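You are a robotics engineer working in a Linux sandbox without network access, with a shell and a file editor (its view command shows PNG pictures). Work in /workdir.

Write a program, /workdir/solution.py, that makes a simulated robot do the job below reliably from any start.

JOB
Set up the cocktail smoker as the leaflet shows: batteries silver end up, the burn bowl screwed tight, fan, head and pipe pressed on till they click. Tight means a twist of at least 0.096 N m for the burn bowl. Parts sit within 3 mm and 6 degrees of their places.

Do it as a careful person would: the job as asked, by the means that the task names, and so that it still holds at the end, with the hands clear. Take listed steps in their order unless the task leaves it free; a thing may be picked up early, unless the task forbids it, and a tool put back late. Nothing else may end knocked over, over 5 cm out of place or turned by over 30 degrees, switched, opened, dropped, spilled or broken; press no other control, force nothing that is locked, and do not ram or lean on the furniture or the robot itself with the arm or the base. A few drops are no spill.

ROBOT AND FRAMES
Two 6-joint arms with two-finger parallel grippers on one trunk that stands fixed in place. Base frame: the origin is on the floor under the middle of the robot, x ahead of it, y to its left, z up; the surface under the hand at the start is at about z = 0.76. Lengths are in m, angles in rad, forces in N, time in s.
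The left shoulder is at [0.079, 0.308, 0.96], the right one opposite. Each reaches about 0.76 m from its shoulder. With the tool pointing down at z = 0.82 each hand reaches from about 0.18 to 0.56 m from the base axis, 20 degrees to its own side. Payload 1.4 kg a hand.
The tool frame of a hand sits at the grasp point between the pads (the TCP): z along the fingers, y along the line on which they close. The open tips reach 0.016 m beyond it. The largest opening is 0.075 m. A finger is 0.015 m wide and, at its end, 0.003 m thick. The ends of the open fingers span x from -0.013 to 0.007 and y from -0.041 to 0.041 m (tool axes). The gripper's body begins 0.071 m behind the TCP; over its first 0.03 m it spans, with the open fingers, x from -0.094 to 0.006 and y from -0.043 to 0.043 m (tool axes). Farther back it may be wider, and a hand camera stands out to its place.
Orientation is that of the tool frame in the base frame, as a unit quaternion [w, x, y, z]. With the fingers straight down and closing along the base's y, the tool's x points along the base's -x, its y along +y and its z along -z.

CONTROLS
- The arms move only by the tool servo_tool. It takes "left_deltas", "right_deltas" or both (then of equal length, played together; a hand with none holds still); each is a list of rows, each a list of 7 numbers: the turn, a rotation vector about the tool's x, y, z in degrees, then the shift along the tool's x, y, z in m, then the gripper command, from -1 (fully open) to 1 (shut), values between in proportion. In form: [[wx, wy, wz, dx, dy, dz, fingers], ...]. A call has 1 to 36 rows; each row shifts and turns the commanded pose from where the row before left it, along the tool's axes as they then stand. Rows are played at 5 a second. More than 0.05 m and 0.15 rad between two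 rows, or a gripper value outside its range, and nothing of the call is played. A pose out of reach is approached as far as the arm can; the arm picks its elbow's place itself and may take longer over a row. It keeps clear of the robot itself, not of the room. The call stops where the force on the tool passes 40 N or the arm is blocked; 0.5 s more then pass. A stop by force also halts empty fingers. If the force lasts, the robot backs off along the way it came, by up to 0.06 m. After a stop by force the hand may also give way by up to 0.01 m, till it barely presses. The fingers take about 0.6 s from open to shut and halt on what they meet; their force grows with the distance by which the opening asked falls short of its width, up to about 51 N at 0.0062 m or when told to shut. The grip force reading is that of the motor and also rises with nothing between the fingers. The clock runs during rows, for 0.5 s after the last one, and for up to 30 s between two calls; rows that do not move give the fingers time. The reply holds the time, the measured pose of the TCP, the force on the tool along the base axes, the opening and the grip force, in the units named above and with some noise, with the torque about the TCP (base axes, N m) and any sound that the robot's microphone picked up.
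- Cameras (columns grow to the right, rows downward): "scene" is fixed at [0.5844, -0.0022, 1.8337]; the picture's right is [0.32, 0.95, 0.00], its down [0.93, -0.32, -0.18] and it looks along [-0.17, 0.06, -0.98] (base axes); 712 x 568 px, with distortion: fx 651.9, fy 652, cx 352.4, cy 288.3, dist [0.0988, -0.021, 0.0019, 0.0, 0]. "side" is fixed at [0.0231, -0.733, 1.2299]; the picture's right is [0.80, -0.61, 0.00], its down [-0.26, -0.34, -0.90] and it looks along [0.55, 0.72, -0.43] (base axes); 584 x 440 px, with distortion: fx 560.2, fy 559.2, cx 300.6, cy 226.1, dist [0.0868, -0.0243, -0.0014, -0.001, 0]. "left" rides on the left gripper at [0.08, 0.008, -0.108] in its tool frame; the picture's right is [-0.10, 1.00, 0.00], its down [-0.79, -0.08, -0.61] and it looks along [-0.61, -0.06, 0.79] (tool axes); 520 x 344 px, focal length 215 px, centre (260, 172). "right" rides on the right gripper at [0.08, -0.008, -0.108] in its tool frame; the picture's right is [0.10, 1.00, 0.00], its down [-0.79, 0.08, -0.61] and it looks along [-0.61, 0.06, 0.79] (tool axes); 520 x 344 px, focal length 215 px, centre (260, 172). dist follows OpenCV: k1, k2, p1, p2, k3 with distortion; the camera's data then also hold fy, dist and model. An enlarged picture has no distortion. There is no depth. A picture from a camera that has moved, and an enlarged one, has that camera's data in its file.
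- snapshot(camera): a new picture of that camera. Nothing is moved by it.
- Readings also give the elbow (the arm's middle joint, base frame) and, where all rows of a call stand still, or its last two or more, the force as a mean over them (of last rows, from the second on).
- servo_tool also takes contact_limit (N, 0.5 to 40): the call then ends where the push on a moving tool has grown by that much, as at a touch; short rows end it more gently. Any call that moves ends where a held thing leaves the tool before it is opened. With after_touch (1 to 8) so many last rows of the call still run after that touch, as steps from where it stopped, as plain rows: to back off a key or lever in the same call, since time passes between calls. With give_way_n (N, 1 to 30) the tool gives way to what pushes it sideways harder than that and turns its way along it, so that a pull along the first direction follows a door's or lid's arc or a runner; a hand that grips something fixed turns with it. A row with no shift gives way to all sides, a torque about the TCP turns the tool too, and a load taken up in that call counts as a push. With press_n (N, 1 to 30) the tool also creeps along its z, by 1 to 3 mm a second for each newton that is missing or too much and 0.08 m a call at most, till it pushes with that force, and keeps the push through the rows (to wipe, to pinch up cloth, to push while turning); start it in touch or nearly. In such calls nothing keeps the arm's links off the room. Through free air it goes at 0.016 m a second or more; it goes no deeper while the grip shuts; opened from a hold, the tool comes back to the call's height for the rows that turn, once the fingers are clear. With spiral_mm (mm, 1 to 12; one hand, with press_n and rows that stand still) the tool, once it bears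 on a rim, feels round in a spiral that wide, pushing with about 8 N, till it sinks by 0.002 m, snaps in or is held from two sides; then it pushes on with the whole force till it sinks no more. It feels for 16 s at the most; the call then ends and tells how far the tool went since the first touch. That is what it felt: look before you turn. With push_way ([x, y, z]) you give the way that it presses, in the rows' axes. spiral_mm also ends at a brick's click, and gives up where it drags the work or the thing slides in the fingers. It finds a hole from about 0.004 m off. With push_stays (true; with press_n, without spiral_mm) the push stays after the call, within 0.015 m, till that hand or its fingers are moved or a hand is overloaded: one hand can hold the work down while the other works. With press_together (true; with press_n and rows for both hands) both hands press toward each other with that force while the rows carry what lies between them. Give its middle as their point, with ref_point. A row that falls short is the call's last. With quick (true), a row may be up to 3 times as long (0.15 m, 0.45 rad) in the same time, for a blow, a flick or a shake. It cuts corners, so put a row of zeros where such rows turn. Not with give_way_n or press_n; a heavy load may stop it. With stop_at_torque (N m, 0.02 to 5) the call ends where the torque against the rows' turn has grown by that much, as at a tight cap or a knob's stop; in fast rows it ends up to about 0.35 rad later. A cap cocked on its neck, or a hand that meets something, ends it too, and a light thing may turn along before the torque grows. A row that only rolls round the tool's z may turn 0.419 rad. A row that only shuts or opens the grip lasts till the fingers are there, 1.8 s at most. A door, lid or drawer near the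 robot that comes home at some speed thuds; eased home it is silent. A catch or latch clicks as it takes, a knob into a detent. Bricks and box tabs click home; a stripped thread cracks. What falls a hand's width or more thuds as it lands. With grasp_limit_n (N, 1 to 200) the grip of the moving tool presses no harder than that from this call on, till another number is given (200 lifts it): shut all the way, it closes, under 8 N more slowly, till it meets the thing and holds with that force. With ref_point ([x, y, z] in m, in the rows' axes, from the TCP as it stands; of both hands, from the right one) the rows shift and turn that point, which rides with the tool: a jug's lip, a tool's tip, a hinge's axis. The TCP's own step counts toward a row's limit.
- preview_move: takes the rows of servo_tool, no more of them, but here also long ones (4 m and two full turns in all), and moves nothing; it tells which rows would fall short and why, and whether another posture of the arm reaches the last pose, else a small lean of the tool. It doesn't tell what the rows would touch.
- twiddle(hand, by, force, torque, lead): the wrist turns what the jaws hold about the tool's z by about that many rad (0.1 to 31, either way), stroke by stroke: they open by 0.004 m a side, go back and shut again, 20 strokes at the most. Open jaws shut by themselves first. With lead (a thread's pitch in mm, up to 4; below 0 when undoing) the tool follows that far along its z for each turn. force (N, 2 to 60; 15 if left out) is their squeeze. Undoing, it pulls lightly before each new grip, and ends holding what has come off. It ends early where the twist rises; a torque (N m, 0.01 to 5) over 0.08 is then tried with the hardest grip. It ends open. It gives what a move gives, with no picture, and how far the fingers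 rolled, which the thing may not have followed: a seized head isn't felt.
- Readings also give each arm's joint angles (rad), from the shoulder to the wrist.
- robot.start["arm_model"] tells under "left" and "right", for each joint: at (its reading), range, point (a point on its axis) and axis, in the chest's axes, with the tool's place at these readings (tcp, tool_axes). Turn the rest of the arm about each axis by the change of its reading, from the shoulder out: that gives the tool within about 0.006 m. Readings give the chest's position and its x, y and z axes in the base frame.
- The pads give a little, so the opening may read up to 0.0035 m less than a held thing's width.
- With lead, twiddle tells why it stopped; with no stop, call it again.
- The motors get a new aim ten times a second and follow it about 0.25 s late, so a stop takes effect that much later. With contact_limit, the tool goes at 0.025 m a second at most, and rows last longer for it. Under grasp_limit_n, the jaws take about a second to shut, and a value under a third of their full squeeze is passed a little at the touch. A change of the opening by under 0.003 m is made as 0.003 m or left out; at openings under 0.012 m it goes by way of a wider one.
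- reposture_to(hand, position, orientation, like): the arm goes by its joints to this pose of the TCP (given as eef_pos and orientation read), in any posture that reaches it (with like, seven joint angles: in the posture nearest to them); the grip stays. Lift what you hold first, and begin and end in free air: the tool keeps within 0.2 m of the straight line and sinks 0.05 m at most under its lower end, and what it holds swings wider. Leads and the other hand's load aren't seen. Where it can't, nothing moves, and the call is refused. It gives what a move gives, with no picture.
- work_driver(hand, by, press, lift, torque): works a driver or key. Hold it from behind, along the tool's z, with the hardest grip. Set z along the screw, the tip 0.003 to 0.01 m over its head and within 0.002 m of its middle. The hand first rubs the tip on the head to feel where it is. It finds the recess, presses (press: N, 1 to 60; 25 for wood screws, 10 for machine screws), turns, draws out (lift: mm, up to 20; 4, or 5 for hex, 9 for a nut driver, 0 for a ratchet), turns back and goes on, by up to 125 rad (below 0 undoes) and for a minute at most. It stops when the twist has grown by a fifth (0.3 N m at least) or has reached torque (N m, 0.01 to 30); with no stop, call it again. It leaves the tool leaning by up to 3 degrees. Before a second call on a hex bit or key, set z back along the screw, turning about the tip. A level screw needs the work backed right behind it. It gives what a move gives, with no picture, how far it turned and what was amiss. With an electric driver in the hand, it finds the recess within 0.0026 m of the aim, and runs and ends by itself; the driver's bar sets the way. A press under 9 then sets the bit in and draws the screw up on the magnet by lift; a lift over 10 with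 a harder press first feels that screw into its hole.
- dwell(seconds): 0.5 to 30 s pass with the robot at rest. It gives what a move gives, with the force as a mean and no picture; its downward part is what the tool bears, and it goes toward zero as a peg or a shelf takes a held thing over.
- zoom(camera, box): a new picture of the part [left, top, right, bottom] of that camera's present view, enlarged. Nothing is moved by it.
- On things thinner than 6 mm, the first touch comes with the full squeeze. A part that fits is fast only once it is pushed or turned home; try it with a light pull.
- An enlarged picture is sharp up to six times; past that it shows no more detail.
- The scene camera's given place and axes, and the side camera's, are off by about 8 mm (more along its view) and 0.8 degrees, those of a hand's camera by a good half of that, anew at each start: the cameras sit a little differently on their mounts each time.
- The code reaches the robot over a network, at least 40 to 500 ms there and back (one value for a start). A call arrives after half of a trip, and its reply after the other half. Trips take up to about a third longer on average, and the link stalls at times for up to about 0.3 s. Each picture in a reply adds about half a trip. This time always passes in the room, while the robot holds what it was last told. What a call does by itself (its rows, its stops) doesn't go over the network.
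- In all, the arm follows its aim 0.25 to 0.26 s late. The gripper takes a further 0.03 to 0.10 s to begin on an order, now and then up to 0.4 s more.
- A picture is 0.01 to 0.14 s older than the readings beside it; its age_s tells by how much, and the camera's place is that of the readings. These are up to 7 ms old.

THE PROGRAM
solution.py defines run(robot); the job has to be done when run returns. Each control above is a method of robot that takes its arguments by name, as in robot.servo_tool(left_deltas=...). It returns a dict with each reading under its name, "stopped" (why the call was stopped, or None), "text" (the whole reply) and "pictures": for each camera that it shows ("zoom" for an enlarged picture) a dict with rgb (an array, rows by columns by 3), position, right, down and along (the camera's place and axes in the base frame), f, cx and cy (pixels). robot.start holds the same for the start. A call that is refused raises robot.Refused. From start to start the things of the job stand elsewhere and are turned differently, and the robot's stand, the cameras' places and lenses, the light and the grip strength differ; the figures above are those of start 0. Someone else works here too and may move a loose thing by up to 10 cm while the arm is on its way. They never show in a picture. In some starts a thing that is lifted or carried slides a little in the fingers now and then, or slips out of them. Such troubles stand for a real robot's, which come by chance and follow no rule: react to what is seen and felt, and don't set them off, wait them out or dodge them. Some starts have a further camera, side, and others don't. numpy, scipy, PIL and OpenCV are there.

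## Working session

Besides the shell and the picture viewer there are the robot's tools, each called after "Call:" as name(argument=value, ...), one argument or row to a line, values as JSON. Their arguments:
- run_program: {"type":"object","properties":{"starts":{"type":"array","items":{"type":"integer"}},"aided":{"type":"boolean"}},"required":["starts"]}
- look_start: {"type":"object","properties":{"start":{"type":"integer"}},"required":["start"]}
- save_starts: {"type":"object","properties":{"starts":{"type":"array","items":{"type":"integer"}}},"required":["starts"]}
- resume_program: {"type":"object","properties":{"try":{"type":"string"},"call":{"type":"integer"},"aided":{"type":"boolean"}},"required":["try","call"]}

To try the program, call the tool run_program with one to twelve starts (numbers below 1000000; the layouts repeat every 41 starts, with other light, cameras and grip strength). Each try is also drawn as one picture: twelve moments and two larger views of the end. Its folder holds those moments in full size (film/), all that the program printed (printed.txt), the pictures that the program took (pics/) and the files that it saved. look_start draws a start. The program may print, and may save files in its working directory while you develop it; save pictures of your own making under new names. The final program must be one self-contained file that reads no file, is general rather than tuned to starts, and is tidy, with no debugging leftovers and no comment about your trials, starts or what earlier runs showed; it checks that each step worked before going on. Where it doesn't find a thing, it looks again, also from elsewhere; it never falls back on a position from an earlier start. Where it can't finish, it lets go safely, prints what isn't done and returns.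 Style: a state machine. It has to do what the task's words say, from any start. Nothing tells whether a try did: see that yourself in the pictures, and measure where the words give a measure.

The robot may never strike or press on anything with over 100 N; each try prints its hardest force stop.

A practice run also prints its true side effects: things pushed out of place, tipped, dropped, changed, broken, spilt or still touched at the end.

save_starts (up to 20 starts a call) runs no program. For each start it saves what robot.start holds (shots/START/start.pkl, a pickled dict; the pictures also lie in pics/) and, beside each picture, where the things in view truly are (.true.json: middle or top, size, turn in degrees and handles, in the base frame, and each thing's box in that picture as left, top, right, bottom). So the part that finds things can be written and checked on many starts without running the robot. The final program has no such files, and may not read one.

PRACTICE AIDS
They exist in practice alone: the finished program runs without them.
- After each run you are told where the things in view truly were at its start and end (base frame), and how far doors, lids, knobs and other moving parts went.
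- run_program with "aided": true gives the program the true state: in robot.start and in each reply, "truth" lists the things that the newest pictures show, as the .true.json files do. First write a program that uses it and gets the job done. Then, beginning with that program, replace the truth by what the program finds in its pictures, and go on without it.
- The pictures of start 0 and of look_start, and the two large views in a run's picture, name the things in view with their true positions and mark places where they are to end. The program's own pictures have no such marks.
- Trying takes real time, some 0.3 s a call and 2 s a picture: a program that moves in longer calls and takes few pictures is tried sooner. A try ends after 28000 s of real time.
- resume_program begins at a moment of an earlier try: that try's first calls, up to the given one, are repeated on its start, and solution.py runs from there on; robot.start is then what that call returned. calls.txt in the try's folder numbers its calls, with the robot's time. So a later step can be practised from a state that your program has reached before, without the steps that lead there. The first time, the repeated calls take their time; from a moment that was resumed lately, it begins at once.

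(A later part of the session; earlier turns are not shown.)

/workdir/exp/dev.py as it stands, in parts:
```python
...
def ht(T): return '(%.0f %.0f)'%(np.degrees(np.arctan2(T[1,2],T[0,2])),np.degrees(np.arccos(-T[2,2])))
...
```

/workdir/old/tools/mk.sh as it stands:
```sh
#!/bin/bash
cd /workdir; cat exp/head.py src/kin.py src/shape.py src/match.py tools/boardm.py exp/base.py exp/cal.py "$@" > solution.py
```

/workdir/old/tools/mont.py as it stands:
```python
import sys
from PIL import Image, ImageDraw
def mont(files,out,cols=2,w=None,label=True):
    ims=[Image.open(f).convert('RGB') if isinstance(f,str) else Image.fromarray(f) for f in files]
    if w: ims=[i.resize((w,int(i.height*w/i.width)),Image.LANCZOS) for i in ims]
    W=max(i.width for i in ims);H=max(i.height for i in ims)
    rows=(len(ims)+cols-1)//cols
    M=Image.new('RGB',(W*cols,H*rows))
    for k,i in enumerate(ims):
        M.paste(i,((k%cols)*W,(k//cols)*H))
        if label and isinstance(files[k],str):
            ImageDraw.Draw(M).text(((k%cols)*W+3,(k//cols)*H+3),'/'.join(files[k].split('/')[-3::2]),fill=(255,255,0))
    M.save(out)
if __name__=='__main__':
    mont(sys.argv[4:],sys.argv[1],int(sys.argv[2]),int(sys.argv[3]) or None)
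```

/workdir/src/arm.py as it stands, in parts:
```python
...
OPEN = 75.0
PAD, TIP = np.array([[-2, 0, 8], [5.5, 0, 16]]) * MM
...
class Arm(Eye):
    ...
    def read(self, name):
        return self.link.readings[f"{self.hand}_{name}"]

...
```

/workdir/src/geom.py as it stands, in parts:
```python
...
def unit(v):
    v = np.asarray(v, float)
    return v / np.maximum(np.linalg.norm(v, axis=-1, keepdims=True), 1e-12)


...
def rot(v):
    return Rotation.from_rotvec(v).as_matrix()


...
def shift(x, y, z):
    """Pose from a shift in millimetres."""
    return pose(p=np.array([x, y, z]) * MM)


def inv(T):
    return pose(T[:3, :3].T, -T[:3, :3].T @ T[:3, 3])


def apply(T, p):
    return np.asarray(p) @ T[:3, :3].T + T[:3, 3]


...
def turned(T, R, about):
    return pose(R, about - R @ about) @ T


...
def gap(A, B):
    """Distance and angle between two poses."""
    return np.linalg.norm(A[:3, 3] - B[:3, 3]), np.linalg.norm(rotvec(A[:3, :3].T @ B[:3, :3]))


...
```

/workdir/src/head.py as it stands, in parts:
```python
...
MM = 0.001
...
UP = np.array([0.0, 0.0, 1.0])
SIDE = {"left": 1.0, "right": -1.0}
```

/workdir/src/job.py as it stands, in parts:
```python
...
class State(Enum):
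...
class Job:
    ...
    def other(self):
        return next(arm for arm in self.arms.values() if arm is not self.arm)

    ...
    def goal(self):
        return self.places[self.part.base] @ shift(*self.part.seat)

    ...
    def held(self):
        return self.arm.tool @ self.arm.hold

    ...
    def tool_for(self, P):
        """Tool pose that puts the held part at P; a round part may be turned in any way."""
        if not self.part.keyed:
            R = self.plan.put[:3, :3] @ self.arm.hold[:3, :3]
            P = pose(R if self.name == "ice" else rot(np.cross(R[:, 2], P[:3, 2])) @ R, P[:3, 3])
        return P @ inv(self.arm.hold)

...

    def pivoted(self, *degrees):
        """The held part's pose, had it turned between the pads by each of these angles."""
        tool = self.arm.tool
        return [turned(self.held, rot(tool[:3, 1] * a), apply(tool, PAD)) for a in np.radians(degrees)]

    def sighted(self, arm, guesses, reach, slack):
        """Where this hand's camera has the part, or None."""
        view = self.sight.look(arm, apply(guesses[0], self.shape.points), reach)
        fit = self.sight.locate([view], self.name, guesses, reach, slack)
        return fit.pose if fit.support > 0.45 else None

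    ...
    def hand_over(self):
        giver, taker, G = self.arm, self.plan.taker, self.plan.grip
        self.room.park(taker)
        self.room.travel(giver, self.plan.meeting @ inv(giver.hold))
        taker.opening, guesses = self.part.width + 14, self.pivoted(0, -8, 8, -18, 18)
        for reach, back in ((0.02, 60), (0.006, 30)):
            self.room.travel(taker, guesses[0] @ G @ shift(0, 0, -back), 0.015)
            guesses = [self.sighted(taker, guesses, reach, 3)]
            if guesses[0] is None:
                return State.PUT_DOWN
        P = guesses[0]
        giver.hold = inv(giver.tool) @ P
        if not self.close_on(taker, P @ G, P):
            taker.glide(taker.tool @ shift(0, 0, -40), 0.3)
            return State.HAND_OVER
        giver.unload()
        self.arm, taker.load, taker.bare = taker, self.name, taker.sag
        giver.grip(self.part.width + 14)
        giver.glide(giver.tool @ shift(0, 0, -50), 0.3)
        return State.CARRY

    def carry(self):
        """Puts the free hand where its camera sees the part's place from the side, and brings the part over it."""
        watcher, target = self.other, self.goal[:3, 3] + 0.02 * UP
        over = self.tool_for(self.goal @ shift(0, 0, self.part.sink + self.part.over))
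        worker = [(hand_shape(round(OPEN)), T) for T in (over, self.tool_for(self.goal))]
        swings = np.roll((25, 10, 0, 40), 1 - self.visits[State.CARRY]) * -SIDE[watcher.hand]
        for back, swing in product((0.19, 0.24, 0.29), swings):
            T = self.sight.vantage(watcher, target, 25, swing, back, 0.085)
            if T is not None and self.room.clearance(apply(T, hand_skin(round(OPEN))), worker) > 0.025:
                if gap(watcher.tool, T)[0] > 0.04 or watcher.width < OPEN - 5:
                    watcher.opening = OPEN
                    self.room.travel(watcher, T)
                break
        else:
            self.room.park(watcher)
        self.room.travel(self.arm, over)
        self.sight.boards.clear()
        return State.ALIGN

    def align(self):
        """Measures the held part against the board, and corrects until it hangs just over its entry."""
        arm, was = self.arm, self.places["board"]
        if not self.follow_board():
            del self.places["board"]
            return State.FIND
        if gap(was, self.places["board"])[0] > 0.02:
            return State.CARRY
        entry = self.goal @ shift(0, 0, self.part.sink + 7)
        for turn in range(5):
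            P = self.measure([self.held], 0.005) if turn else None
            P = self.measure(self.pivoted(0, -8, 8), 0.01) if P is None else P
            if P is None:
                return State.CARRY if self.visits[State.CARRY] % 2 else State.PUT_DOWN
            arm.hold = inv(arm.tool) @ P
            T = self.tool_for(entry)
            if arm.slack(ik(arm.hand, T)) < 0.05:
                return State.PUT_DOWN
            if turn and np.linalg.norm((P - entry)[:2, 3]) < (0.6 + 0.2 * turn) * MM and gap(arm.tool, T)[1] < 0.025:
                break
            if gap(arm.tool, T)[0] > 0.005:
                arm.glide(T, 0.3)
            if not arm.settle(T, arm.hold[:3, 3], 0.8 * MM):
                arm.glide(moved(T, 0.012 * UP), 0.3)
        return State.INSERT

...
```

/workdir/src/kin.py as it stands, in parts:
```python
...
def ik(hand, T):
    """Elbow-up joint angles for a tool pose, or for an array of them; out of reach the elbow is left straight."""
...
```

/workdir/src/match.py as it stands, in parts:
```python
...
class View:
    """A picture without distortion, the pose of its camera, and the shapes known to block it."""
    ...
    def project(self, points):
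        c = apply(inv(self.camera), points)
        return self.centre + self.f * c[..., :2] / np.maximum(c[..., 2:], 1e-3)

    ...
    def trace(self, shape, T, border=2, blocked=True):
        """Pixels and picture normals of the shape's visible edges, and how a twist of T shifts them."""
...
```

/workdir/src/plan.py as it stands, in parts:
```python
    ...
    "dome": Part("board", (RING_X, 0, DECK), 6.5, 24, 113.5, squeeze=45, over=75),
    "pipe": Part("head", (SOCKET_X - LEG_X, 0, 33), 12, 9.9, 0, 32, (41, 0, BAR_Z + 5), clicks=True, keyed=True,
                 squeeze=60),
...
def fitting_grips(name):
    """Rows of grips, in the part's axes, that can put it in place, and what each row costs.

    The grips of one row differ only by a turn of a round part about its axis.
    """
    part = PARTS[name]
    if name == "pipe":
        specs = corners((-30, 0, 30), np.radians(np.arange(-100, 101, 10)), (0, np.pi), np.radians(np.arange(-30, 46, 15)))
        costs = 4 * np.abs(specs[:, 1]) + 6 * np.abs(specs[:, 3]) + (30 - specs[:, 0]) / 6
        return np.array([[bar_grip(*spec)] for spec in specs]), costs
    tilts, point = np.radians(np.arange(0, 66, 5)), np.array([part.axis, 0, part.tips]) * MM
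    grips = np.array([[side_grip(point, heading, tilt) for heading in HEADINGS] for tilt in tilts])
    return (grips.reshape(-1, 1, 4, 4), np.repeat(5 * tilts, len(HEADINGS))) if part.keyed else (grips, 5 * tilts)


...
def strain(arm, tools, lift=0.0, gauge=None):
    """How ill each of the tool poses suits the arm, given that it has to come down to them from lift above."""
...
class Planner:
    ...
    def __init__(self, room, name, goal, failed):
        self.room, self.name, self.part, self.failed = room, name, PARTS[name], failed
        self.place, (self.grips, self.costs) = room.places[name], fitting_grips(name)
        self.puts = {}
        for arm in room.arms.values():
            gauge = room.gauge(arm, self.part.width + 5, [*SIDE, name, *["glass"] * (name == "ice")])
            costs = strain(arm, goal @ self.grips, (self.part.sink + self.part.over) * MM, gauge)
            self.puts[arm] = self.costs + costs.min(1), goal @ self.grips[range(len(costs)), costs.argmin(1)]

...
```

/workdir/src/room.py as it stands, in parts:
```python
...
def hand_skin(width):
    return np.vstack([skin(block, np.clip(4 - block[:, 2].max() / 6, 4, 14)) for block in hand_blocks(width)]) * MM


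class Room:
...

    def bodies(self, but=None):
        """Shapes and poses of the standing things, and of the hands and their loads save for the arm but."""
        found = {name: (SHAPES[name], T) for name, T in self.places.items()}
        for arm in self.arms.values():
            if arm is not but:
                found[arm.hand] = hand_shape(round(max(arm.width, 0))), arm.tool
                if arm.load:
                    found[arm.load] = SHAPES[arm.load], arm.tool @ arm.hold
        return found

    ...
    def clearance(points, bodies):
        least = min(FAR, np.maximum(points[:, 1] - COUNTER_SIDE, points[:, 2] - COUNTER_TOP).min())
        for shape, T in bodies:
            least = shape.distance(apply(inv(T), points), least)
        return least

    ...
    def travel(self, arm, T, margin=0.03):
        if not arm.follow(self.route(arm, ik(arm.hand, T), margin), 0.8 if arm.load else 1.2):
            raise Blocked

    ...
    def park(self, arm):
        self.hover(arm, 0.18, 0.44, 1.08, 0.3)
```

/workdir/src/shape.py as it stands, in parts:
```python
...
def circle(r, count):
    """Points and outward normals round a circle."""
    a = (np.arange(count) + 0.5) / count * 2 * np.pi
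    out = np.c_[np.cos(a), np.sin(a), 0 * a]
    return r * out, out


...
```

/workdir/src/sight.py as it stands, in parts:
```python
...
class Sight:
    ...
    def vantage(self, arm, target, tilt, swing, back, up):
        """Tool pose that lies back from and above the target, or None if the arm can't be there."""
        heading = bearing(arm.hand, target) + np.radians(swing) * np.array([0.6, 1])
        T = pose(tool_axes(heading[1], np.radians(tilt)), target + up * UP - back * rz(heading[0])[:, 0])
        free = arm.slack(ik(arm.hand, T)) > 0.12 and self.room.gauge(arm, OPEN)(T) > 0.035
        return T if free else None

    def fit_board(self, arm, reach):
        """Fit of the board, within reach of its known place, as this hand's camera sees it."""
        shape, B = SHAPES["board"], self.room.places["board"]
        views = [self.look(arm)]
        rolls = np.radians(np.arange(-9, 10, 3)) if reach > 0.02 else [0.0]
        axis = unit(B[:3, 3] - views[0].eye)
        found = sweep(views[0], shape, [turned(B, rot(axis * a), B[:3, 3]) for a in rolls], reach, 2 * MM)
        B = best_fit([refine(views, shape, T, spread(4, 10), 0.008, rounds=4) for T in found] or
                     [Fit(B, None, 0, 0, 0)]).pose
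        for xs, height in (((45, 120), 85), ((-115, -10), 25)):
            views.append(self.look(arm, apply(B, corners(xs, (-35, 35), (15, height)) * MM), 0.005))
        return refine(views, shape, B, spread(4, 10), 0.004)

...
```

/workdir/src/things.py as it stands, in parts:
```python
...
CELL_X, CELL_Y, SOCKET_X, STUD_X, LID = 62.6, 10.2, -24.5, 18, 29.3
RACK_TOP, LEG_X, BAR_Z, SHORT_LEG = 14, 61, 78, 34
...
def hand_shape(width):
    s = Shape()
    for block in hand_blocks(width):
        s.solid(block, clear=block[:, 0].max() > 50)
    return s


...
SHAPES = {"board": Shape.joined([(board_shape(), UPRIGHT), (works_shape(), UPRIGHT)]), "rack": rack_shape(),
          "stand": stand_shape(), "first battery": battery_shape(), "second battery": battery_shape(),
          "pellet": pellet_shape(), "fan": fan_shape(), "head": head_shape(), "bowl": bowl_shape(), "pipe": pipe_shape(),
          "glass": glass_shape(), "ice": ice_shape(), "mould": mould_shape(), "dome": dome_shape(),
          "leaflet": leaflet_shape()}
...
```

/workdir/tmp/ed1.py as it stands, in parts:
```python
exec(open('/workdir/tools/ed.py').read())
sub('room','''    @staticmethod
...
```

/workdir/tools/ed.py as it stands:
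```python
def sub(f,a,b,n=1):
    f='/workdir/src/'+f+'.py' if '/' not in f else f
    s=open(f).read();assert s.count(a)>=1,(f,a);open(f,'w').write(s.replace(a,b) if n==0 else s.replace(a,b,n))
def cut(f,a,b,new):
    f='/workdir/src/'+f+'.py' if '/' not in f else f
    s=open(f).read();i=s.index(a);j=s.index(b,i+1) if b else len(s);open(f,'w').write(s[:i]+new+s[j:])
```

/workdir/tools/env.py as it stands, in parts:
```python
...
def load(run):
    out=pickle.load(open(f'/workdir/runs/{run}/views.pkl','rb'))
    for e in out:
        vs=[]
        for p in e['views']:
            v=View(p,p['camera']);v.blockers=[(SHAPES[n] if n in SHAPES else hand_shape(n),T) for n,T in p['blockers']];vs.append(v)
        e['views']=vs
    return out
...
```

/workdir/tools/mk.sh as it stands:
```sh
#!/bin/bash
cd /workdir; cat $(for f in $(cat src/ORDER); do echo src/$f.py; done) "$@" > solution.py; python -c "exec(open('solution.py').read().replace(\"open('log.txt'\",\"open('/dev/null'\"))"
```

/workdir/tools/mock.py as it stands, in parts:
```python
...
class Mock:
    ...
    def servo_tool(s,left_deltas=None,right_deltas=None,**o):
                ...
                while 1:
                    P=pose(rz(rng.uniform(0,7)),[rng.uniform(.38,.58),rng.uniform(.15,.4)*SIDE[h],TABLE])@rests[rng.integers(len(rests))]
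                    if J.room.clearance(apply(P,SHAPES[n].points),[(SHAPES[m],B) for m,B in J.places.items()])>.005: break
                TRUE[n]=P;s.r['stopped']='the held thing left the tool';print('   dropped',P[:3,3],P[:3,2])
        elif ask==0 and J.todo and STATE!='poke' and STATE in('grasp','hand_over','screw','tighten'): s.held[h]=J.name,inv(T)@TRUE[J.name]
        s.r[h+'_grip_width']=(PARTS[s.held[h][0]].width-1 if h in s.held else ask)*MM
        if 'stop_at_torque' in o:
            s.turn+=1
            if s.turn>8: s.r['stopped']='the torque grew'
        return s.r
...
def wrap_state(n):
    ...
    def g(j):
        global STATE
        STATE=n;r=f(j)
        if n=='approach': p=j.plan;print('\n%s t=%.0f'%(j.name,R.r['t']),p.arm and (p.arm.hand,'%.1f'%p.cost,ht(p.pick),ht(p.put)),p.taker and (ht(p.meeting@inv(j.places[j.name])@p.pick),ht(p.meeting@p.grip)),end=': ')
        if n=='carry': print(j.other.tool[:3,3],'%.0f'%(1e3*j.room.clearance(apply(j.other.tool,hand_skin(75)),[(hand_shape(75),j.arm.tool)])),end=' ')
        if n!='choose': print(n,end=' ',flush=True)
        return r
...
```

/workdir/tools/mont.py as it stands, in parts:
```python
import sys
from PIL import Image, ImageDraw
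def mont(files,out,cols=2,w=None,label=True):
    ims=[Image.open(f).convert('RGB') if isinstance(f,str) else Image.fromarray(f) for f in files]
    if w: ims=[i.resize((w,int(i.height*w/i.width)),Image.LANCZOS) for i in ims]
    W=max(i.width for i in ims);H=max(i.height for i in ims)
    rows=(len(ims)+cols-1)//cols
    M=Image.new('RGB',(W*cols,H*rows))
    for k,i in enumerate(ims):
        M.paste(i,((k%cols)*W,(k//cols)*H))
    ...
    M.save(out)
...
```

```bash
cd /workdir && cat > tmp/e.py <<'EOF'
exec(open('tools/ed.py').read())
cut('job','    def carry(self):','    def align(self):','''    def carry(self):
        """Puts the free hand where its camera sees the part's place from the side, and brings the part over it."""
        watcher, part = self.other, self.part
        tools = [self.tool_for(self.goal @ shift(0, 0, height)) for height in (part.sink + part.over, part.sink / 2)]
        T = self.sight.post(watcher, self.arm, tools, 0.15 if self.visits[State.CARRY] == 1 else -1)
        if T is None:
            self.room.park(watcher)
        elif gap(watcher.tool, T)[0] > 0.001 or watcher.opening < OPEN:
            watcher.opening = OPEN
            self.room.travel(watcher, T)
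        self.room.travel(self.arm, tools[0])
        self.sight.boards.clear()
        return State.ALIGN

''')
sub('sight','''    def fit_board(self, arm, reach):''','''    def post(self, arm, worker, tools, staying):
        """The tool pose from which a hand best sees the board and the load of the working hand at its tool poses.

        Poses near the present one are worth so much more as staying says. None if there is no room anywhere.
        """
        view = View({"rgb": np.zeros((*arm.frame[::-1], 3)), "f": arm.f, "cx": arm.centre[0], "cy": arm.centre[1]}, None)
        shape, hand, standing = SHAPES[worker.load], hand_shape(round(OPEN)), self.room.standing().values()
        target = apply(np.mean(tools, 0) @ worker.hold, shape.middle)
        across = unit(target - (tools[-1] @ worker.mount)[:3, 3])

        def share(thing, P, T, tool):
            view.blockers = [*standing, (hand, T), (hand_shape(round(worker.width)), tool)]
            return len(view.trace(thing, P).pixels) / len(view.trace(thing, P, -1000, blocked=False).pixels)

        def worth(T):
            view.camera = T @ arm.mount
            seen = np.mean([share(shape, tool @ worker.hold, T, tool) for tool in tools])
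            return (2 * seen + share(SHAPES["board"], self.room.places["board"], T, tools[-1])
                    + np.linalg.norm(np.cross(across, unit(target - view.eye))) - 2 * np.linalg.norm(target - view.eye)
                    + staying * (gap(arm.tool, T)[0] < 0.001 + 0.05 * (staying < 0)))

        specs = product((25, 45), -SIDE[arm.hand] * np.array([-15, 0, 15, 30, 45]), (0.19, 0.24, 0.29), (0.07, 0.13))
        posts = [T for T in (arm.tool, *(self.vantage(arm, target, *spec) for spec in specs)) if T is not None
                 and self.room.clearance(apply(T, hand_skin(round(OPEN))), [(hand, tool) for tool in tools]) > 0.025]
        return max(posts, key=worth, default=None)

    def fit_board(self, arm, reach):''')
sub('room','''    def bodies(self, but=None):''','''    def standing(self):
        return {name: (SHAPES[name], T) for name, T in self.places.items()}

    def bodies(self, but=None):''')
sub('room','''        found = {name: (SHAPES[name], T) for name, T in self.places.items()}
        for arm''','''        found = self.standing()
        for arm''')
sub('plan','(SOCKET_X - LEG_X, 0, 33), 12,','(SOCKET_X - LEG_X, 0, LID), 15.5,')
cut('job','    def pivoted(self','    def sighted(','''    def pivoted(self, *degrees):
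        """The held part's pose, and its poses had it turned between the pads by each of these angles either way."""
        tool, axes = self.arm.tool, [self.arm.tool[:3, 1]] + [self.held[:3, 0]] * (self.name == "pipe")
        return [self.held] + [turned(self.held, rot(axis * way * angle), apply(tool, PAD))
                              for angle, way, axis in product(np.radians(degrees), (1, -1), axes)]

''')
sub('job','self.pivoted(0, -8, 8, -18, 18)','self.pivoted(7, 16)')
sub('job','self.pivoted(0, -8, 8)','self.pivoted(7)')
sub('plan','''            self.puts[arm] = self.costs''','''            if name == "pipe":
                rolled = [turned(goal, rot(goal[:3, 0] * a), apply(goal, BAR_Z * MM * UP)) for a in (-0.12, 0.12)]
                costs = (costs + np.minimum(np.max([strain(arm, P @ self.grips, 0.02) for P in rolled], 0), 20)) / 2
            self.puts[arm] = self.costs''')
sub('/workdir/tools/mock.py',"print(j.other.tool[:3,3],","print(j.other.tool[:3,3],ht(j.other.tool),")
EOF
python tmp/e.py; python tools/mock.py 3 > tmp/m3.txt 2>&1 & python tools/mock.py 7; wait; cat tmp/m3.txt
```

```text
find calibrate 
first battery t=13 ('right', '5.8', '(29 40)', '(46 40)') None: approach grasp [0.38 0.17 0.93] (-42 25) 60 carry align insert press release check 
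second battery t=68 ('right', '5.6', '(9 35)', '(36 35)') None: approach grasp [tight right 6 at 28/29 first battery] [array([0.38, 0.17, 0.93]), array([ 0.53, -0.14,  0.86])] [0.38 0.17 0.93] (-42 25) 35 carry align insert press release check 
fan t=125 ('left', '3.9', '(-53 25)', '(-14 25)') None: approach grasp [ 0.31 -0.08  0.94] (20 45) 60 carry align insert press release check 
head t=170 ('right', '5.4', '(23 40)', '(26 40)') None: approach grasp [0.38 0.16 0.94] (-44 25) 35 carry align insert press release check 
bowl t=212 ('right', '3.6', '(33 35)', '(36 35)') None: approach grasp [0.38 0.16 0.94] (-44 25) 60 carry align insert thread screw screw screw screw screw screw screw screw screw tighten tighten tighten release check 
pellet t=376 ('right', '4.6', '(9 35)', '(36 35)') None: approach grasp [0.38 0.16 0.94] (-44 25) 60 carry align insert press release check 
glass t=414 ('left', '1.4', '(12 10)', '(-14 10)') None: approach grasp [ 0.41 -0.03  0.9 ] (77 45) 60 carry align insert release check 
ice t=447 ('left', '1.8', '(18 10)', '(-14 10)') None: approach grasp [ 0.41 -0.03  0.9 ] (77 45) 60 carry align insert release check 
dome t=479 ('left', '2.0', '(-4 20)', '(-14 20)') None: approach grasp [0.35 0.01 0.96] (47 45) 60 carry align insert release check 
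pipe t=515 ('right', '8.6', '(3 61)', '(6 30)') ('(92 33)', '(-60 60)'): approach grasp hand_over [ 0.34 -0.1   0.99] (58 45) 60 carry align insert press release check The smoker is set up.
finish 593.9999999999987 217 cpu 40.198214530944824
find calibrate 
first battery t=14 ('right', '4.3', '(10 25)', '(35 25)') None: approach grasp [0.39 0.04 0.93] (-38 25) 60 carry align insert press release check 
second battery t=69 ('right', '4.8', '(10 25)', '(15 25)') None: approach grasp [tight right 6 at 24/25 first battery] [array([0.39, 0.04, 0.93]), array([ 0.53, -0.27,  0.86])] [0.39 0.04 0.93] (-38 25) 35 carry align insert press release check 
fan t=120 ('right', '3.4', '(19 20)', '(55 20)') None: approach grasp [0.39 0.04 0.93] (-38 25) 60 carry align insert press release check 
head t=156 ('right', '4.1', '(17 25)', '(15 25)') None: approach grasp [0.39 0.04 0.93] (-38 25) 35 carry align insert press release check 
bowl t=193 ('right', '2.0', '(-18 20)', '(25 20)') None: approach grasp [0.39 0.04 0.93] (-38 25) 56 carry align insert thread screw screw screw screw screw screw screw screw screw tighten tighten tighten release check 
pellet t=360 ('right', '3.8', '(10 25)', '(25 25)') None: approach grasp [0.39 0.04 0.93] (-38 25) 38 carry align insert press release check 
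glass t=397 ('left', '2.7', '(-18 25)', '(-25 25)') None: approach grasp [ 0.4  -0.14  0.9 ] (66 45) 60 carry align insert release check 
ice t=431 ('left', '3.1', '(2 25)', '(-25 25)') None: approach grasp [ 0.4  -0.14  0.9 ] (66 45) 60 carry align insert release check 
dome t=462 ('left', '3.8', '(2 40)', '(-25 40)') None: approach grasp [ 0.4  -0.14  0.9 ] (66 45) 60 carry align insert release check 
pipe t=499 ('right', '15.6', '(-6 61)', '(-5 50)') ('(103 61)', '(-60 50)'): approach grasp hand_over [ 0.32 -0.19  0.99] (47 45) 44 carry align insert press release check The smoker is set up.
finish 579.5999999999992 217 cpu 37.41992545127869
```

```bash
cd /workdir && cat > tmp/e.py <<'EOF'
exec(open('tools/ed.py').read())
sub('sight','/ len(view.trace(thing, P, -1000, blocked=False).pixels)','/ (1 + len(view.trace(thing, P, -1000, blocked=False).pixels))')
EOF
python tmp/e.py; tools/mk.sh exp/dev.py; cp -r src old/src_023
```

```text
(no output)
```

Call:
run_program(
  starts=[4],
)

```text
start 4: the program ran to its end; ended at 1608 s after 1102 calls; force stops 0; side effects: none; picture: runs/023_start4/film.png
truly, at the start (base frame, m): battery middle [0.529, -0.101, 0.799], turned -87.0 degrees; battery middle [0.532, -0.153, 0.799], turned -87.0 degrees; oak pellet middle [0.535, -0.205, 0.789], turned -87.0 degrees; rocks glass middle [0.355, 0.265, 0.792], turned -88.0 degrees; ice ball middle [0.36, 0.401, 0.783], turned -88.0 degrees; smoke dome middle [0.55, 0.388, 0.825], turned -66.0 degrees; fan wheel middle [0.418, -0.115, 0.767], turned -49.0 degrees; smoker head middle [0.46, -0.233, 0.782], turned -87.0 degrees; burn bowl middle [0.408, -0.302, 0.773], turned -88.0 degrees; smoke pipe middle [0.622, -0.246, 0.815], turned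 86.0 degrees; saucer middle [0.233, -0.778, 0.93], turned -179.0 degrees; smoker board middle [0.528, 0.08, 0.806], turned -89.0 degrees; ice mould middle [0.36, 0.401, 0.765], turned -88.0 degrees; hibiscus bottle middle [0.542, -0.648, 0.793], turned 4.0 degrees; top left island unit drawer middle [-0.008, -0.711, 0.783], slid to 0.0 (shut 0.0, open 0.475); leaflet middle [0.704, 0.082, 0.905], turned -88.0 degrees
truly, at the end (base frame, m): battery middle [0.54, 0.017, 0.829], turned -70.0 degrees; battery middle [0.52, 0.016, 0.829], turned -89.0 degrees; oak pellet middle [0.531, -0.02, 0.89], turned -57.0 degrees; rocks glass middle [0.526, 0.142, 0.812], turned -106.0 degrees; ice ball middle [0.526, 0.141, 0.81], turned -116.0 degrees; smoke dome middle [0.525, 0.142, 0.845], turned -85.0 degrees; fan wheel middle [0.531, -0.014, 0.849], turned -70.0 degrees; smoker head middle [0.53, -0.002, 0.857], turned -88.0 degrees; burn bowl middle [0.531, -0.02, 0.876], turned 112.0 degrees; smoke pipe middle [0.365, -0.133, 0.765], turned -105.0 degrees; ice mould middle [0.36, 0.401, 0.765], turned -88.0 degrees; smoker board middle [0.528, 0.08, 0.806], turned -89.0 degrees; parts holder middle [0.53, -0.154, 0.774], turned -86.0 degrees; parts holder middle [0.62, -0.247, 0.791], turned -94.0 degrees; leaflet middle [0.704, 0.082, 0.905], turned -88.0 degrees
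truly, parts that move: top left island unit drawer slides from 0 (shut) to 475 (open) mm: 0 at the start, 0 to 0 on the way, 0 at the end
Not done: pipe
```

View /workdir/runs/023_start4/film.png

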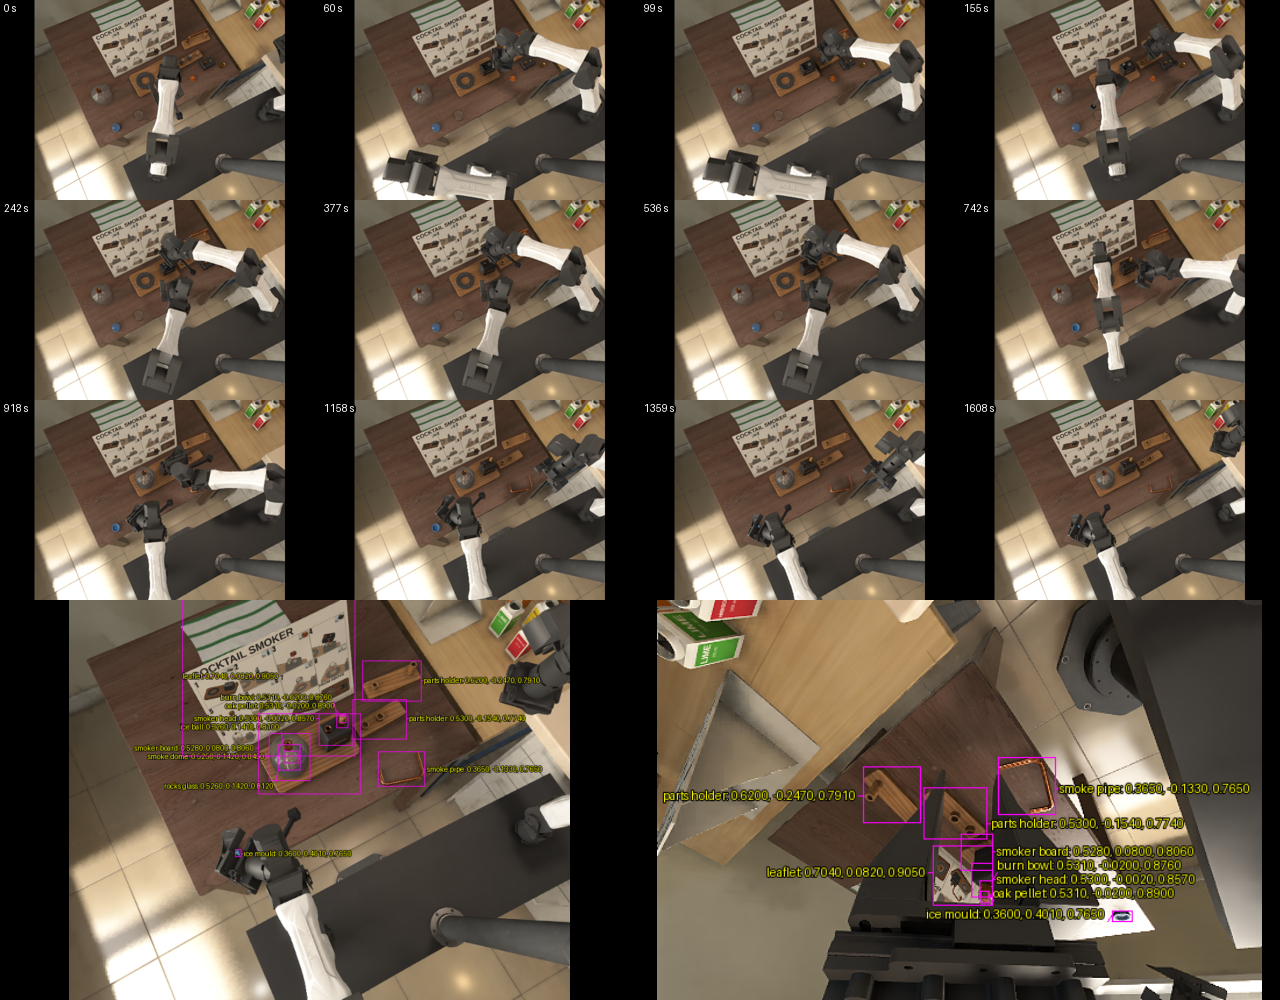

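```bash
cd /workdir; cat > tools/sum.py <<'EOF'
# one line per part: states and key numbers.  python tools/sum.py RUN...
import sys,re,glob
for r in sys.argv[1:]:
    d=glob.glob(f'/workdir/runs/{r}*')[0];print('#',d.split('/')[-1]);part=None;out=[];st='';n=0;last=''
    def flush():
        if out: print(' ',part,' '.join(out))
        out.clear()
    for l in open(d+'/log.txt'):
        m=re.match(r"== (\w+) \[(.*)\] t ([\d.]+) real (\d+) call (\d+)",l)
        if m:
            if st=='align' and last: out.append('x%d %s'%(n,last))
            st=m[1];n=0;last=''
            if m[2]!=part: flush();part=m[2];out.append('t%.0f'%float(m[3]))
            if st=='screw' and out[-1].strip('s')=='': out[-1]+='s'
            else: out.append({'screw':'s','grasp':'g','carry':'c','insert':'i','release':'r','press':'p','approach':'a@'+m[5],'tighten':'T'}.get(st,st if st in('align','check','thread','calibrate','hand_over') else st.upper()+'@'+m[5]))
        elif l.startswith('  locate'):
            m=re.search(r' ([\d.]+) (\d+) moved \[(.*?) deg \| (.*?) mm\](?: goal \[(.*?) deg \| (.*?) mm\])? (\d)',l);n+=1
            last='%s/%s(%s)'%(m[1],m[7],m[6] or m[4])
            big=max(abs(float(v)) for v in m[3].split()[:2])>3 or max(abs(float(v)) for v in m[4].split())>4
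            if st=='align' and big: out.append('MOVED[%s|%s]'%(m[3],m[4]))
            if st in('approach','hand_over'): out.append(m[1])
            elif st!='align': out.append(last)
        elif l.startswith('  plan'): out.append(re.sub(r"[',]|array|None|\s+$",'',l[7:]))
        elif '!!' in l and 'torque grew' not in l: out.append('!'+l.split(None,2)[2].replace('None','').strip()[:60])
        elif l.startswith('  board'): out.append('B:'+'/'.join(l.split()[1:4]))
        elif 'settle False' in l: out.append('unsettled')
        elif 'Traceback' in l: out.append('CRASH')
    flush()
EOF
python tools/sum.py 023
```

```text
# 023_start4
  'first battery' t0 FIND@0 calibrate a@63 (right 5.3 (23 35) (40 35))  0.81 0.78 g c align x2 0.79/2(-0.7 0.3 42.2) i p r check 0.69/2(0.0 -0.5 -0.3)
  'second battery' t139 a@108 (right 5.4 (23 30) (20 30))  0.81 0.78 g c align x4 0.81/2(-0.6 1.0 42.8) i p r check 0.75/2(0.2 0.5 -0.3)
  'fan' t208 a@167 (right 4.3 (42 30) (20 30))  0.88 0.84 g c align x3 0.66/2(0.3 0.1 17.1) i p !['heard: snap'] r check 0.85/2(-0.1 -0.2 -1.2)
  'head' t279 a@222 (right 5.0 (23 35) (20 35))  0.80 0.87 g c align x2 0.68/2(-0.0 -0.4 13.3) i p !['heard: snap'] r check 0.74/2(0.2 0.2 -1.1)
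  'bowl' t336 a@266 (right 2.9 (9 30) (30 30))  0.88 0.85 g c align x3 0.71/2(0.5 0.4 14.9) i thread 0.77/2(0.3 0.5 2.3) ssssssssss T T T r check 0.71/2(0.1 -0.3 -1.0)
  'pellet' t561 a@373 (right 4.6 (3 35) (30 35))  0.93 0.88 g c align x2 0.86/2(-0.4 -0.3 19.8) i p r check 0.93/2(-0.1 0.3 -0.9)
  'glass' t612 a@415 (left 2.0 (-1 15) (-20 15))  0.90 0.91 g c align x4 0.69/2(0.0 0.7 13.9) i r check 0.73/2(-0.3 -0.5 -0.4)
  'ice' t678 a@471 (left 2.6 (9 20) (-20 20))  0.89 0.87 g c align x5 0.87/2(-0.6 -1.2 5.6) i 0.89/2(0.1 0.7 4.4) align x3 0.87/2(-0.2 -0.2 6.6) i 0.89/2(0.2 1.0 3.8) align x3 0.85/2(0.1 -0.4 6.9) i r check 0.71/2(0.8 -0.6 -39.0)
  'dome' t798 a@596 (left 2.9 (-1 30) (-20 30))  0.79 0.73 g c align x2 0.67/2(0.4 0.3 15.5) i r check 0.72/2(0.1 -1.4 -0.4)
  'pipe' t846 a@635 (right 11.7 (34 25) (1 40)) (relay ([27.   -3.21 81.83]) (12 49)) 0.83 0.86 g hand_over !["left hand out of reach, approached as far as the arm can:  0.00 PUT_DOWN@652 !['left hand out of reach, approached as far as the arm can:  !["right hand out of reach, approached as far as the arm can: !['heard: thud'] a@658 (right 9.4 (100 20) (1 40)) (relay ([27.   -3.21 81.83]) (-70 67)) 0.34 LOST@660 FIND@660 !['right hand out of reach, approached as far as the arm can: !['left hand out of reach, approached as far as the arm can:  a@671 (right 8.9 (75 20) (1 40)) (relay ([27.   -3.21 81.83]) (-70 67)) !['right hand out of reach, approached as far as the arm can: 0.15 LOST@673 FIND@673 !['right hand out of reach, approached as far as the arm can: !['left hand out of reach, approached as far as the arm can:  a@684 (right 9.6 (75 40) (1 40)) (relay ([27.   -3.21 81.83]) (-55 67)) !['right hand out of reach, approached as far as the arm can: 0.16 LOST@686 FIND@686 !['right hand out of reach, approached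 as far as the arm can: !['left hand out of reach, approached as far as the arm can:  a@697 (right 13.5 (74 45) (1 50)) (relay ([27.   -3.83 81.21]) (-105 26)) !['right hand out of reach, approached as far as the arm can: 0.25 LOST@699 FIND@699 !['right hand out of reach, approached as far as the arm can: !['left hand out of reach, approached as far as the arm can:  !['left hand out of reach, approached as far as the arm can:  !['right hand out of reach, approached as far as the arm can: !['left hand out of reach, approached as far as the arm can:  !['right hand out of reach, approached as far as the arm can: !['left hand out of reach, approached as far as the arm can:  !['left hand out of reach, approached as far as the arm can:  FIND@792 !['left hand out of reach, approached as far as the arm can:  a@804 (right 10.7 (-169 0) (1 40)) (relay ([27.   -3.21 81.83]) (-75 70)) !['right hand out of reach, approached as far as the arm can: 0.09 LOST@806 FIND@806 !['right hand out of reach, approached as far as the arm can: !['left hand out of reach, approached as far as the arm can:  a@817 (right 11.9 (74 20) (1 40)) (relay ([27.   -3.21 81.83]) (-70 67)) !['right hand out of reach, approached as far as the arm can: 0.11 LOST@819 FIND@819 !['right hand out of reach, approached as far as the arm can: !['left hand out of reach, approached as far as the arm can:  !['left hand out of reach, approached as far as the arm can:  !['right hand out of reach, approached as far as the arm can: !['right hand out of reach, approached as far as the arm can: a@882 (left 7.0 (1 40) (1 40))  0.00 LOST@885 FIND@885 !['left hand out of reach, approached as far as the arm can:  !['left hand out of reach, approached as far as the arm can:  !['right hand out of reach, approached as far as the arm can: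 !['right hand out of reach, approached as far as the arm can: a@938   LOST@938 FIND@938 !['left hand out of reach, approached as far as the arm can:  !['right hand out of reach, approached as far as the arm can: !['left hand out of reach, approached as far as the arm can:  a@970   LOST@970 FIND@970 !['left hand out of reach, approached as far as the arm can:  !['left hand out of reach, approached as far as the arm can:  !['right hand out of reach, approached as far as the arm can: !['left hand out of reach, approached as far as the arm can:  !['right hand out of reach, approached as far as the arm can: !['left hand out of reach, approached as far as the arm can:  !['right hand out of reach, approached as far as the arm can: FIND@1064 !['left hand out of reach, approached as far as the arm can:  a@1076 (right 12.6 (74 40) (1 40)) (relay ([27.   -3.21 81.83]) (-55 67)) !['right hand out of reach, approached as far as the arm can: 0.69 !['right hand out of reach, approached as far as the arm can: 0.51 g unsettled a@1089 (right 12.5 (-85 0) (1 40)) (relay ([27.   -3.21 81.83]) (-75 70)) 0.66 0.67 g unsettled GIVE_UP@1100 FINISH@1100 !['right hand out of reach, approached as far as the arm can: !['left hand out of reach, approached as far as the arm can:  B:
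```

```bash
cd /workdir && grep -n -A14 "== hand_over" runs/023_start4/log.txt | cut -c1-420 | head -40; grep -E "^6(4[4-9]|5[0-9]|6[0-3]) " runs/023_start4/trace.txt | cut -c1-220; sed -n 646,660p runs/023_start4/calls.txt | cut -c1-200
cat > tmp/t8.py <<'EOF'
exec(open('/workdir/tools/env.py').read())
import glob
for f in sorted(glob.glob('runs/023_start4/ck_6[4-7]*.pkl')):
    c=pickle.load(open(f,'rb'));print(f,c['state'],c['readings']['left_joint angles'],c['readings']['right_joint angles'])
    if c['state']=='hand_over':
        p=c['job']['plan'][2];M,G=p[5],p[6]
        print('giver',ik('right',M@inv(c['arms']['right']['hold'])),(M@inv(c['arms']['right']['hold']))[:3,3])
        for b in (0,30,60): print('taker',ik('left',M@G@shift(0,0,-b)),(M@G@shift(0,0,-b))[:3,3])
        print(c['arms']['left']['offsets'],c['arms']['right']['offsets'])
EOF
python tmp/t8.py
```

```text
362:== hand_over ['pipe'] t 874.7 real 1504 call 646
363-   !! left None ["left hand out of reach, approached as far as the arm can: row 1 (row 1: the arm can't take that pose from this posture; short by 0.014 m and 0.07 rad)"]
364-  locate pipe 0.00 0 moved [0.0 -0.0 -0.0 deg | 0.0 0.0 0.0 mm] 1
365-== put_down ['pipe'] t 895.4 real 1538 call 652
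366-   !! left None ['left hand out of reach, approached as far as the arm can: row 14 (row 14: joint 6 at its end (1 is at the shoulder); short by 0.029 m and 0.14 rad)']
367-   !! right None ["right hand out of reach, approached as far as the arm can: row 1 (row 1: the arm would meet the robot's body; short by 0.004 m and 0.0 rad)"]
368-   !! right None ['heard: thud']
369-  grip (19.9,) 20.0 0.0
370-== approach ['pipe'] t 918.5 real 1569 call 658
371-  plan ('right', '9.4', '(100 20)', '(1 40)') ('relay', array([27.  , -3.21, 81.83]), '(-70 67)')
372-  locate pipe 0.34 59 moved [3.4 -3.9 -4.0 deg | -10.7 6.3 -22.1 mm] 1
373-== lost ['pipe'] t 924.3 real 1578 call 660
374-== find ['pipe'] t 924.3 real 1578 call 660
375-   !! right None ['right hand out of reach, approached as far as the arm can: row 4 (row 4: joint 4 at its end (1 is at the shoulder); short by 0.014 m and 0.0 rad)']
376-   !! left None ['left hand out of reach, approached as far as the arm can: row 1 (row 1: joint 6 at its end (1 is at the shoulder); short by 0.028 m and 0.105 rad)']
644 grasp right 5 part  lag [  0.   2.  10. -19.   6.   4.] way [ 1  1 -1 -1  1  1] sag [ -4. -14.   9.  -8.   1.   4.] F [-4.2, 0.6, -1.0] M [0.05, 0.02, 0.01] w 28.6
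645 grasp right 3 part  lag [  0.   2.  12. -15.   6.   4.] way [ 1  1 -1 -1  1  1] sag [ -4. -14.   9.  -8.   1.   4.] F [-1.2, 0.5, -0.1] M [0.05, 0.01, -0.02] w 9.1
646 grasp right 7 part [-0.1 -0.2 174.3 deg | 337.4 84.6 -64.3 mm] lag [ -0. -28.   4.  -6.   2.   3.] way [ 1 -1 -1  1  1  1] sag [ -4. -14.   9.  -8.   1.   4.] F [0.0, 0.1, -3.0] M [0.03, -0.03, 0.0] w 9.1
647 hand_over left 20 part  lag [-26. -18.  25.   2. -19. -21.] way [-1 -1  1  1  1  1] sag [  1. -14.  13. -10.  -7.   8.] F [0.6, -1.0, 0.4] M [0.0, -0.02, 0.08] w 75.0
649 hand_over right 38 part [0.2 62.1 -55.3 deg | 47.7 -194.8 74.3 mm] lag [  6.   1.  -4. -23.   8.  15.] way [ 1  1 -1 -1  1  1] sag [ -4. -14.   9.  -8.   1.   4.] F [-0.6, -0.6, -0.6] M [0.01, 0.02, 0.03] w 9.0
651 hand_over left 45 part  lag [ 1725.    36.  1246.  -184.   604. -1085.] way [ 1 -1  1 -1  1 -1] sag [  1. -14.  13. -10.  -7.   8.] F [-0.5, 1.1, -0.5] M [-0.02, -0.07, -0.05] w 24.2
653 put_down left 13 part  lag [-1236.    91.  -676.   878.  -574. -1995.] way [-1 -1  1  1 -1  1] sag [  1. -14.  13. -10.  -7.   8.] F [1.2, 0.5, 0.6] M [-0.04, 0.02, -0.04] w 24.2
655 put_down right 37 part [89.2 7.7 6.9 deg | 216.6 -139.2 -24.9 mm] lag [ -11.  322.   13. -347.    6.  -21.] way [-1  1  1 -1 -1 -1] sag [ -4. -14.   9.  -8.   1.   4.] F [-0.5, 0.1, 0.8] M [0.05, 0.01, -0.02] w 9.0
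656 put_down right 23 part [89.2 7.7 6.9 deg | 216.6 -139.2 -24.9 mm] lag [ -11.  731.  -59. -668.  -20.  -13.] way [-1  1  1 -1 -1 -1] sag [ -4. -14.   9.  -8.   1.   4.] F [-0.8, 0.1, -0.3] M [0.01, -0.03, -0.05] w 9.0
657 put_down right 3 part  lag [  -9.  399.  283. -690.  -19.    1.] way [0 0 0 0 0 0] sag [ -4. -14.   9.  -8.   1.   4.] F [1.0, -0.5, -1.7] M [0.02, 0.03, 0.0] w 20.0
658 put_down right 28 part  lag [ -42.  170.  353. -531.  -58.  -28.] way [-1  1 -1 -1 -1 -1] sag [ -4. -14.   9.  -8.   1.   4.] F [-1.6, -1.6, -0.2] M [-0.01, 0.06, 0.0] w 20.0
659 approach right 15 part  lag [ -88.   81.  447. -472.  -33.  -93.] way [-1 -1  1  1 -1  1] sag [ -4. -14.   9.  -8.   1.   4.] F [1.5, 0.6, 0.2] M [-0.01, -0.05, 0.03] w 28.1
661 find right 25 part  lag [-1489.  -638.   594.   -17.   273.  1025.] way [-1 -1 -1  1  1  1] sag [ -4. -14.   9.  -8.   1.   4.] F [0.8, -0.6, -0.1] M [0.0, 0.01, 0.05] w 28.1
662 find left 14 part  lag [-1221.   119.  -691.   901.  -567. -1994.] way [-1  1 -1  1 -1 -1] sag [  1. -14.  13. -10.  -7.   8.] F [-0.9, -0.7, -0.3] M [0.01, 0.05, 0.0] w 24.2
646 874.7 s servo_tool
647 879.6 s servo_tool
648 887.9 s servo_tool
649 889.1 s servo_tool
650 894.4 s servo_tool
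651 895.4 s servo_tool
652 895.6 s zoom
653 899.4 s servo_tool
654 907.8 s servo_tool
655 908.8 s servo_tool
656 909.8 s servo_tool
657 911.7 s servo_tool
658 918.5 s servo_tool
659 924.3 s servo_tool
660 924.5 s zoom
runs/023_start4/ck_646.pkl hand_over [0.311, 0.578, 0.0, 1.286, 0.799, 1.539, 0.04] [-0.127, 0.953, 0.0, 0.934, 0.93, 1.267, 1.541]
giver [ 0.44  0.06  1.95  0.48  0.69 -0.06] [ 0.33 -0.03  1.  ]
taker [ 1.35  0.45  1.7   0.98  2.42 -1.6 ] [ 0.29 -0.03  0.96]
taker [ 1.41  0.45  1.62  1.13  2.42 -1.51] [ 0.27 -0.04  0.98]
taker [ 1.47  0.46  1.53  1.28  2.41 -1.42] [ 0.25 -0.04  1.  ]
[ 0.02  0.01 -0.01 -0.04  0.02 -0.05] [-0.01 -0.01  0.01 -0.02  0.03 -0.02]
runs/023_start4/ck_652.pkl put_down [-0.262, 0.4, 0.0, 0.293, 1.491, 1.78, -0.278] [0.442, 0.058, 0.0, 1.95, 0.511, 0.658, -0.045]
runs/023_start4/ck_658.pkl approach [0.347, -0.471, 0.0, 2.393, 0.651, 2.11, 2.053] [0.831, 0.429, 0.0, 1.689, -0.021, 2.429, -1.218]
runs/023_start4/ck_660.pkl find [0.347, -0.471, 0.0, 2.393, 0.651, 2.11, 2.053] [0.586, 0.145, 0.0, 1.752, 1.072, 1.243, -1.108]
runs/023_start4/ck_671.pkl approach [0.337, -0.469, 0.0, 2.391, 0.634, 2.108, 2.049] [0.625, 0.269, 0.0, 1.089, 1.531, 1.278, -1.002]
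runs/023_start4/ck_673.pkl find [0.337, -0.469, 0.0, 2.391, 0.634, 2.108, 2.049] [0.634, 0.161, 0.0, 1.251, 1.536, 1.26, -1.199]
```

```bash
cd /workdir && grep -E "insert left" runs/023_start4/trace.txt | cut -c1-220; cat > tmp/t8.py <<'EOF'
exec(open('/workdir/tools/env.py').read())
ims=[]
for run in ('022_start3','023_start4'):
    v=[e for e in load(run) if 'overview scene' in e['tag']][0]['views'][0]
    im=np.uint8(v.rgb).copy()
    for x in (0,.1,.15,.2,.25):
        p=v.project(np.array([[x,y,.833] for y in np.arange(-.5,.51,.1)]))
        for q in p: cv2.circle(im,tuple(int(t) for t in q),5,(255,0,255),-1)
    for x in (.3,):
        p=v.project(np.array([[x,y,.76] for y in np.arange(-.5,.51,.1)]))
        for q in p: cv2.circle(im,tuple(int(t) for t in q),5,(0,255,0),-1)
    ims.append(cv2.resize(im,None,fx=.42,fy=.42,interpolation=cv2.INTER_AREA))
mont(ims,'tmp/a.png',2)
EOF
python tmp/t8.py
```

```text
460 insert left 10 part [0.0 -0.1 71.3 deg | -0.2 0.0 -1.1 mm] lag [-1.  3. 19. -9. -7.  7.] way [-1  1  1 -1 -1  1] sag [  3. -27.  15. -16.  -2.   7.] F [-2.7, 1.4, 1.0] M [0.01, 0.0, -0.05] w 56.5
525 insert left 7 part [-0.3 -0.1 61.8 deg | 0.0 0.1 4.4 mm] lag [ -2.  -3.  23. -24.   1.   1.] way [-1  1  1 -1  1 -1] sag [  3. -20.   8. -11.  -5.   6.] F [-0.8, -0.1, -0.1] M [-0.02, 0.02, 0.02] w 38.8
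534 insert left 6 part [-0.1 -0.3 61.9 deg | -0.9 1.4 18.5 mm] lag [  0. -32.   6.  -9.  -0.   2.] way [-1 -1 -1  1  1 -1] sag [  3. -20.   8. -11.  -5.   6.] F [-0.1, -0.6, -1.8] M [-0.02, -0.03, 0.03] w 38.8
555 insert left 7 part [-0.0 0.4 62.3 deg | 0.2 0.8 4.0 mm] lag [  5.  -5.  25. -23.  -2.   1.] way [ 1  1  1 -1  1 -1] sag [  0. -21.   8.  -9.  -6.   6.] F [-0.6, 0.2, 1.7] M [-0.02, 0.02, 0.02] w 38.8
564 insert left 5 part [0.1 0.3 62.0 deg | 0.6 0.9 16.6 mm] lag [  4. -33.   0.  -4.  -0.   5.] way [ 1 -1 -1  1  1 -1] sag [  0. -21.   8.  -9.  -6.   6.] F [1.2, 0.8, -1.0] M [-0.01, 0.02, 0.0] w 38.8
585 insert left 7 part [1.0 1.0 63.5 deg | 0.1 -0.1 1.9 mm] lag [ -3.  -3.  19. -18.  -7.  11.] way [-1  1  1 -1 -1  1] sag [  2. -20.  11. -10.  -3.   7.] F [-0.1, -0.6, 0.4] M [0.02, -0.03, -0.04] w 38.8
624 insert left 11 part [1.4 -0.4 71.0 deg | -0.3 1.4 -0.8 mm] lag [  0.  -3.  22. -14.   1.   6.] way [-1  1  1 -1  1 -1] sag [  5. -28.   7. -25.  -4.   8.] F [1.7, -0.1, 2.1] M [0.02, 0.14, -0.01] w 23.1
```

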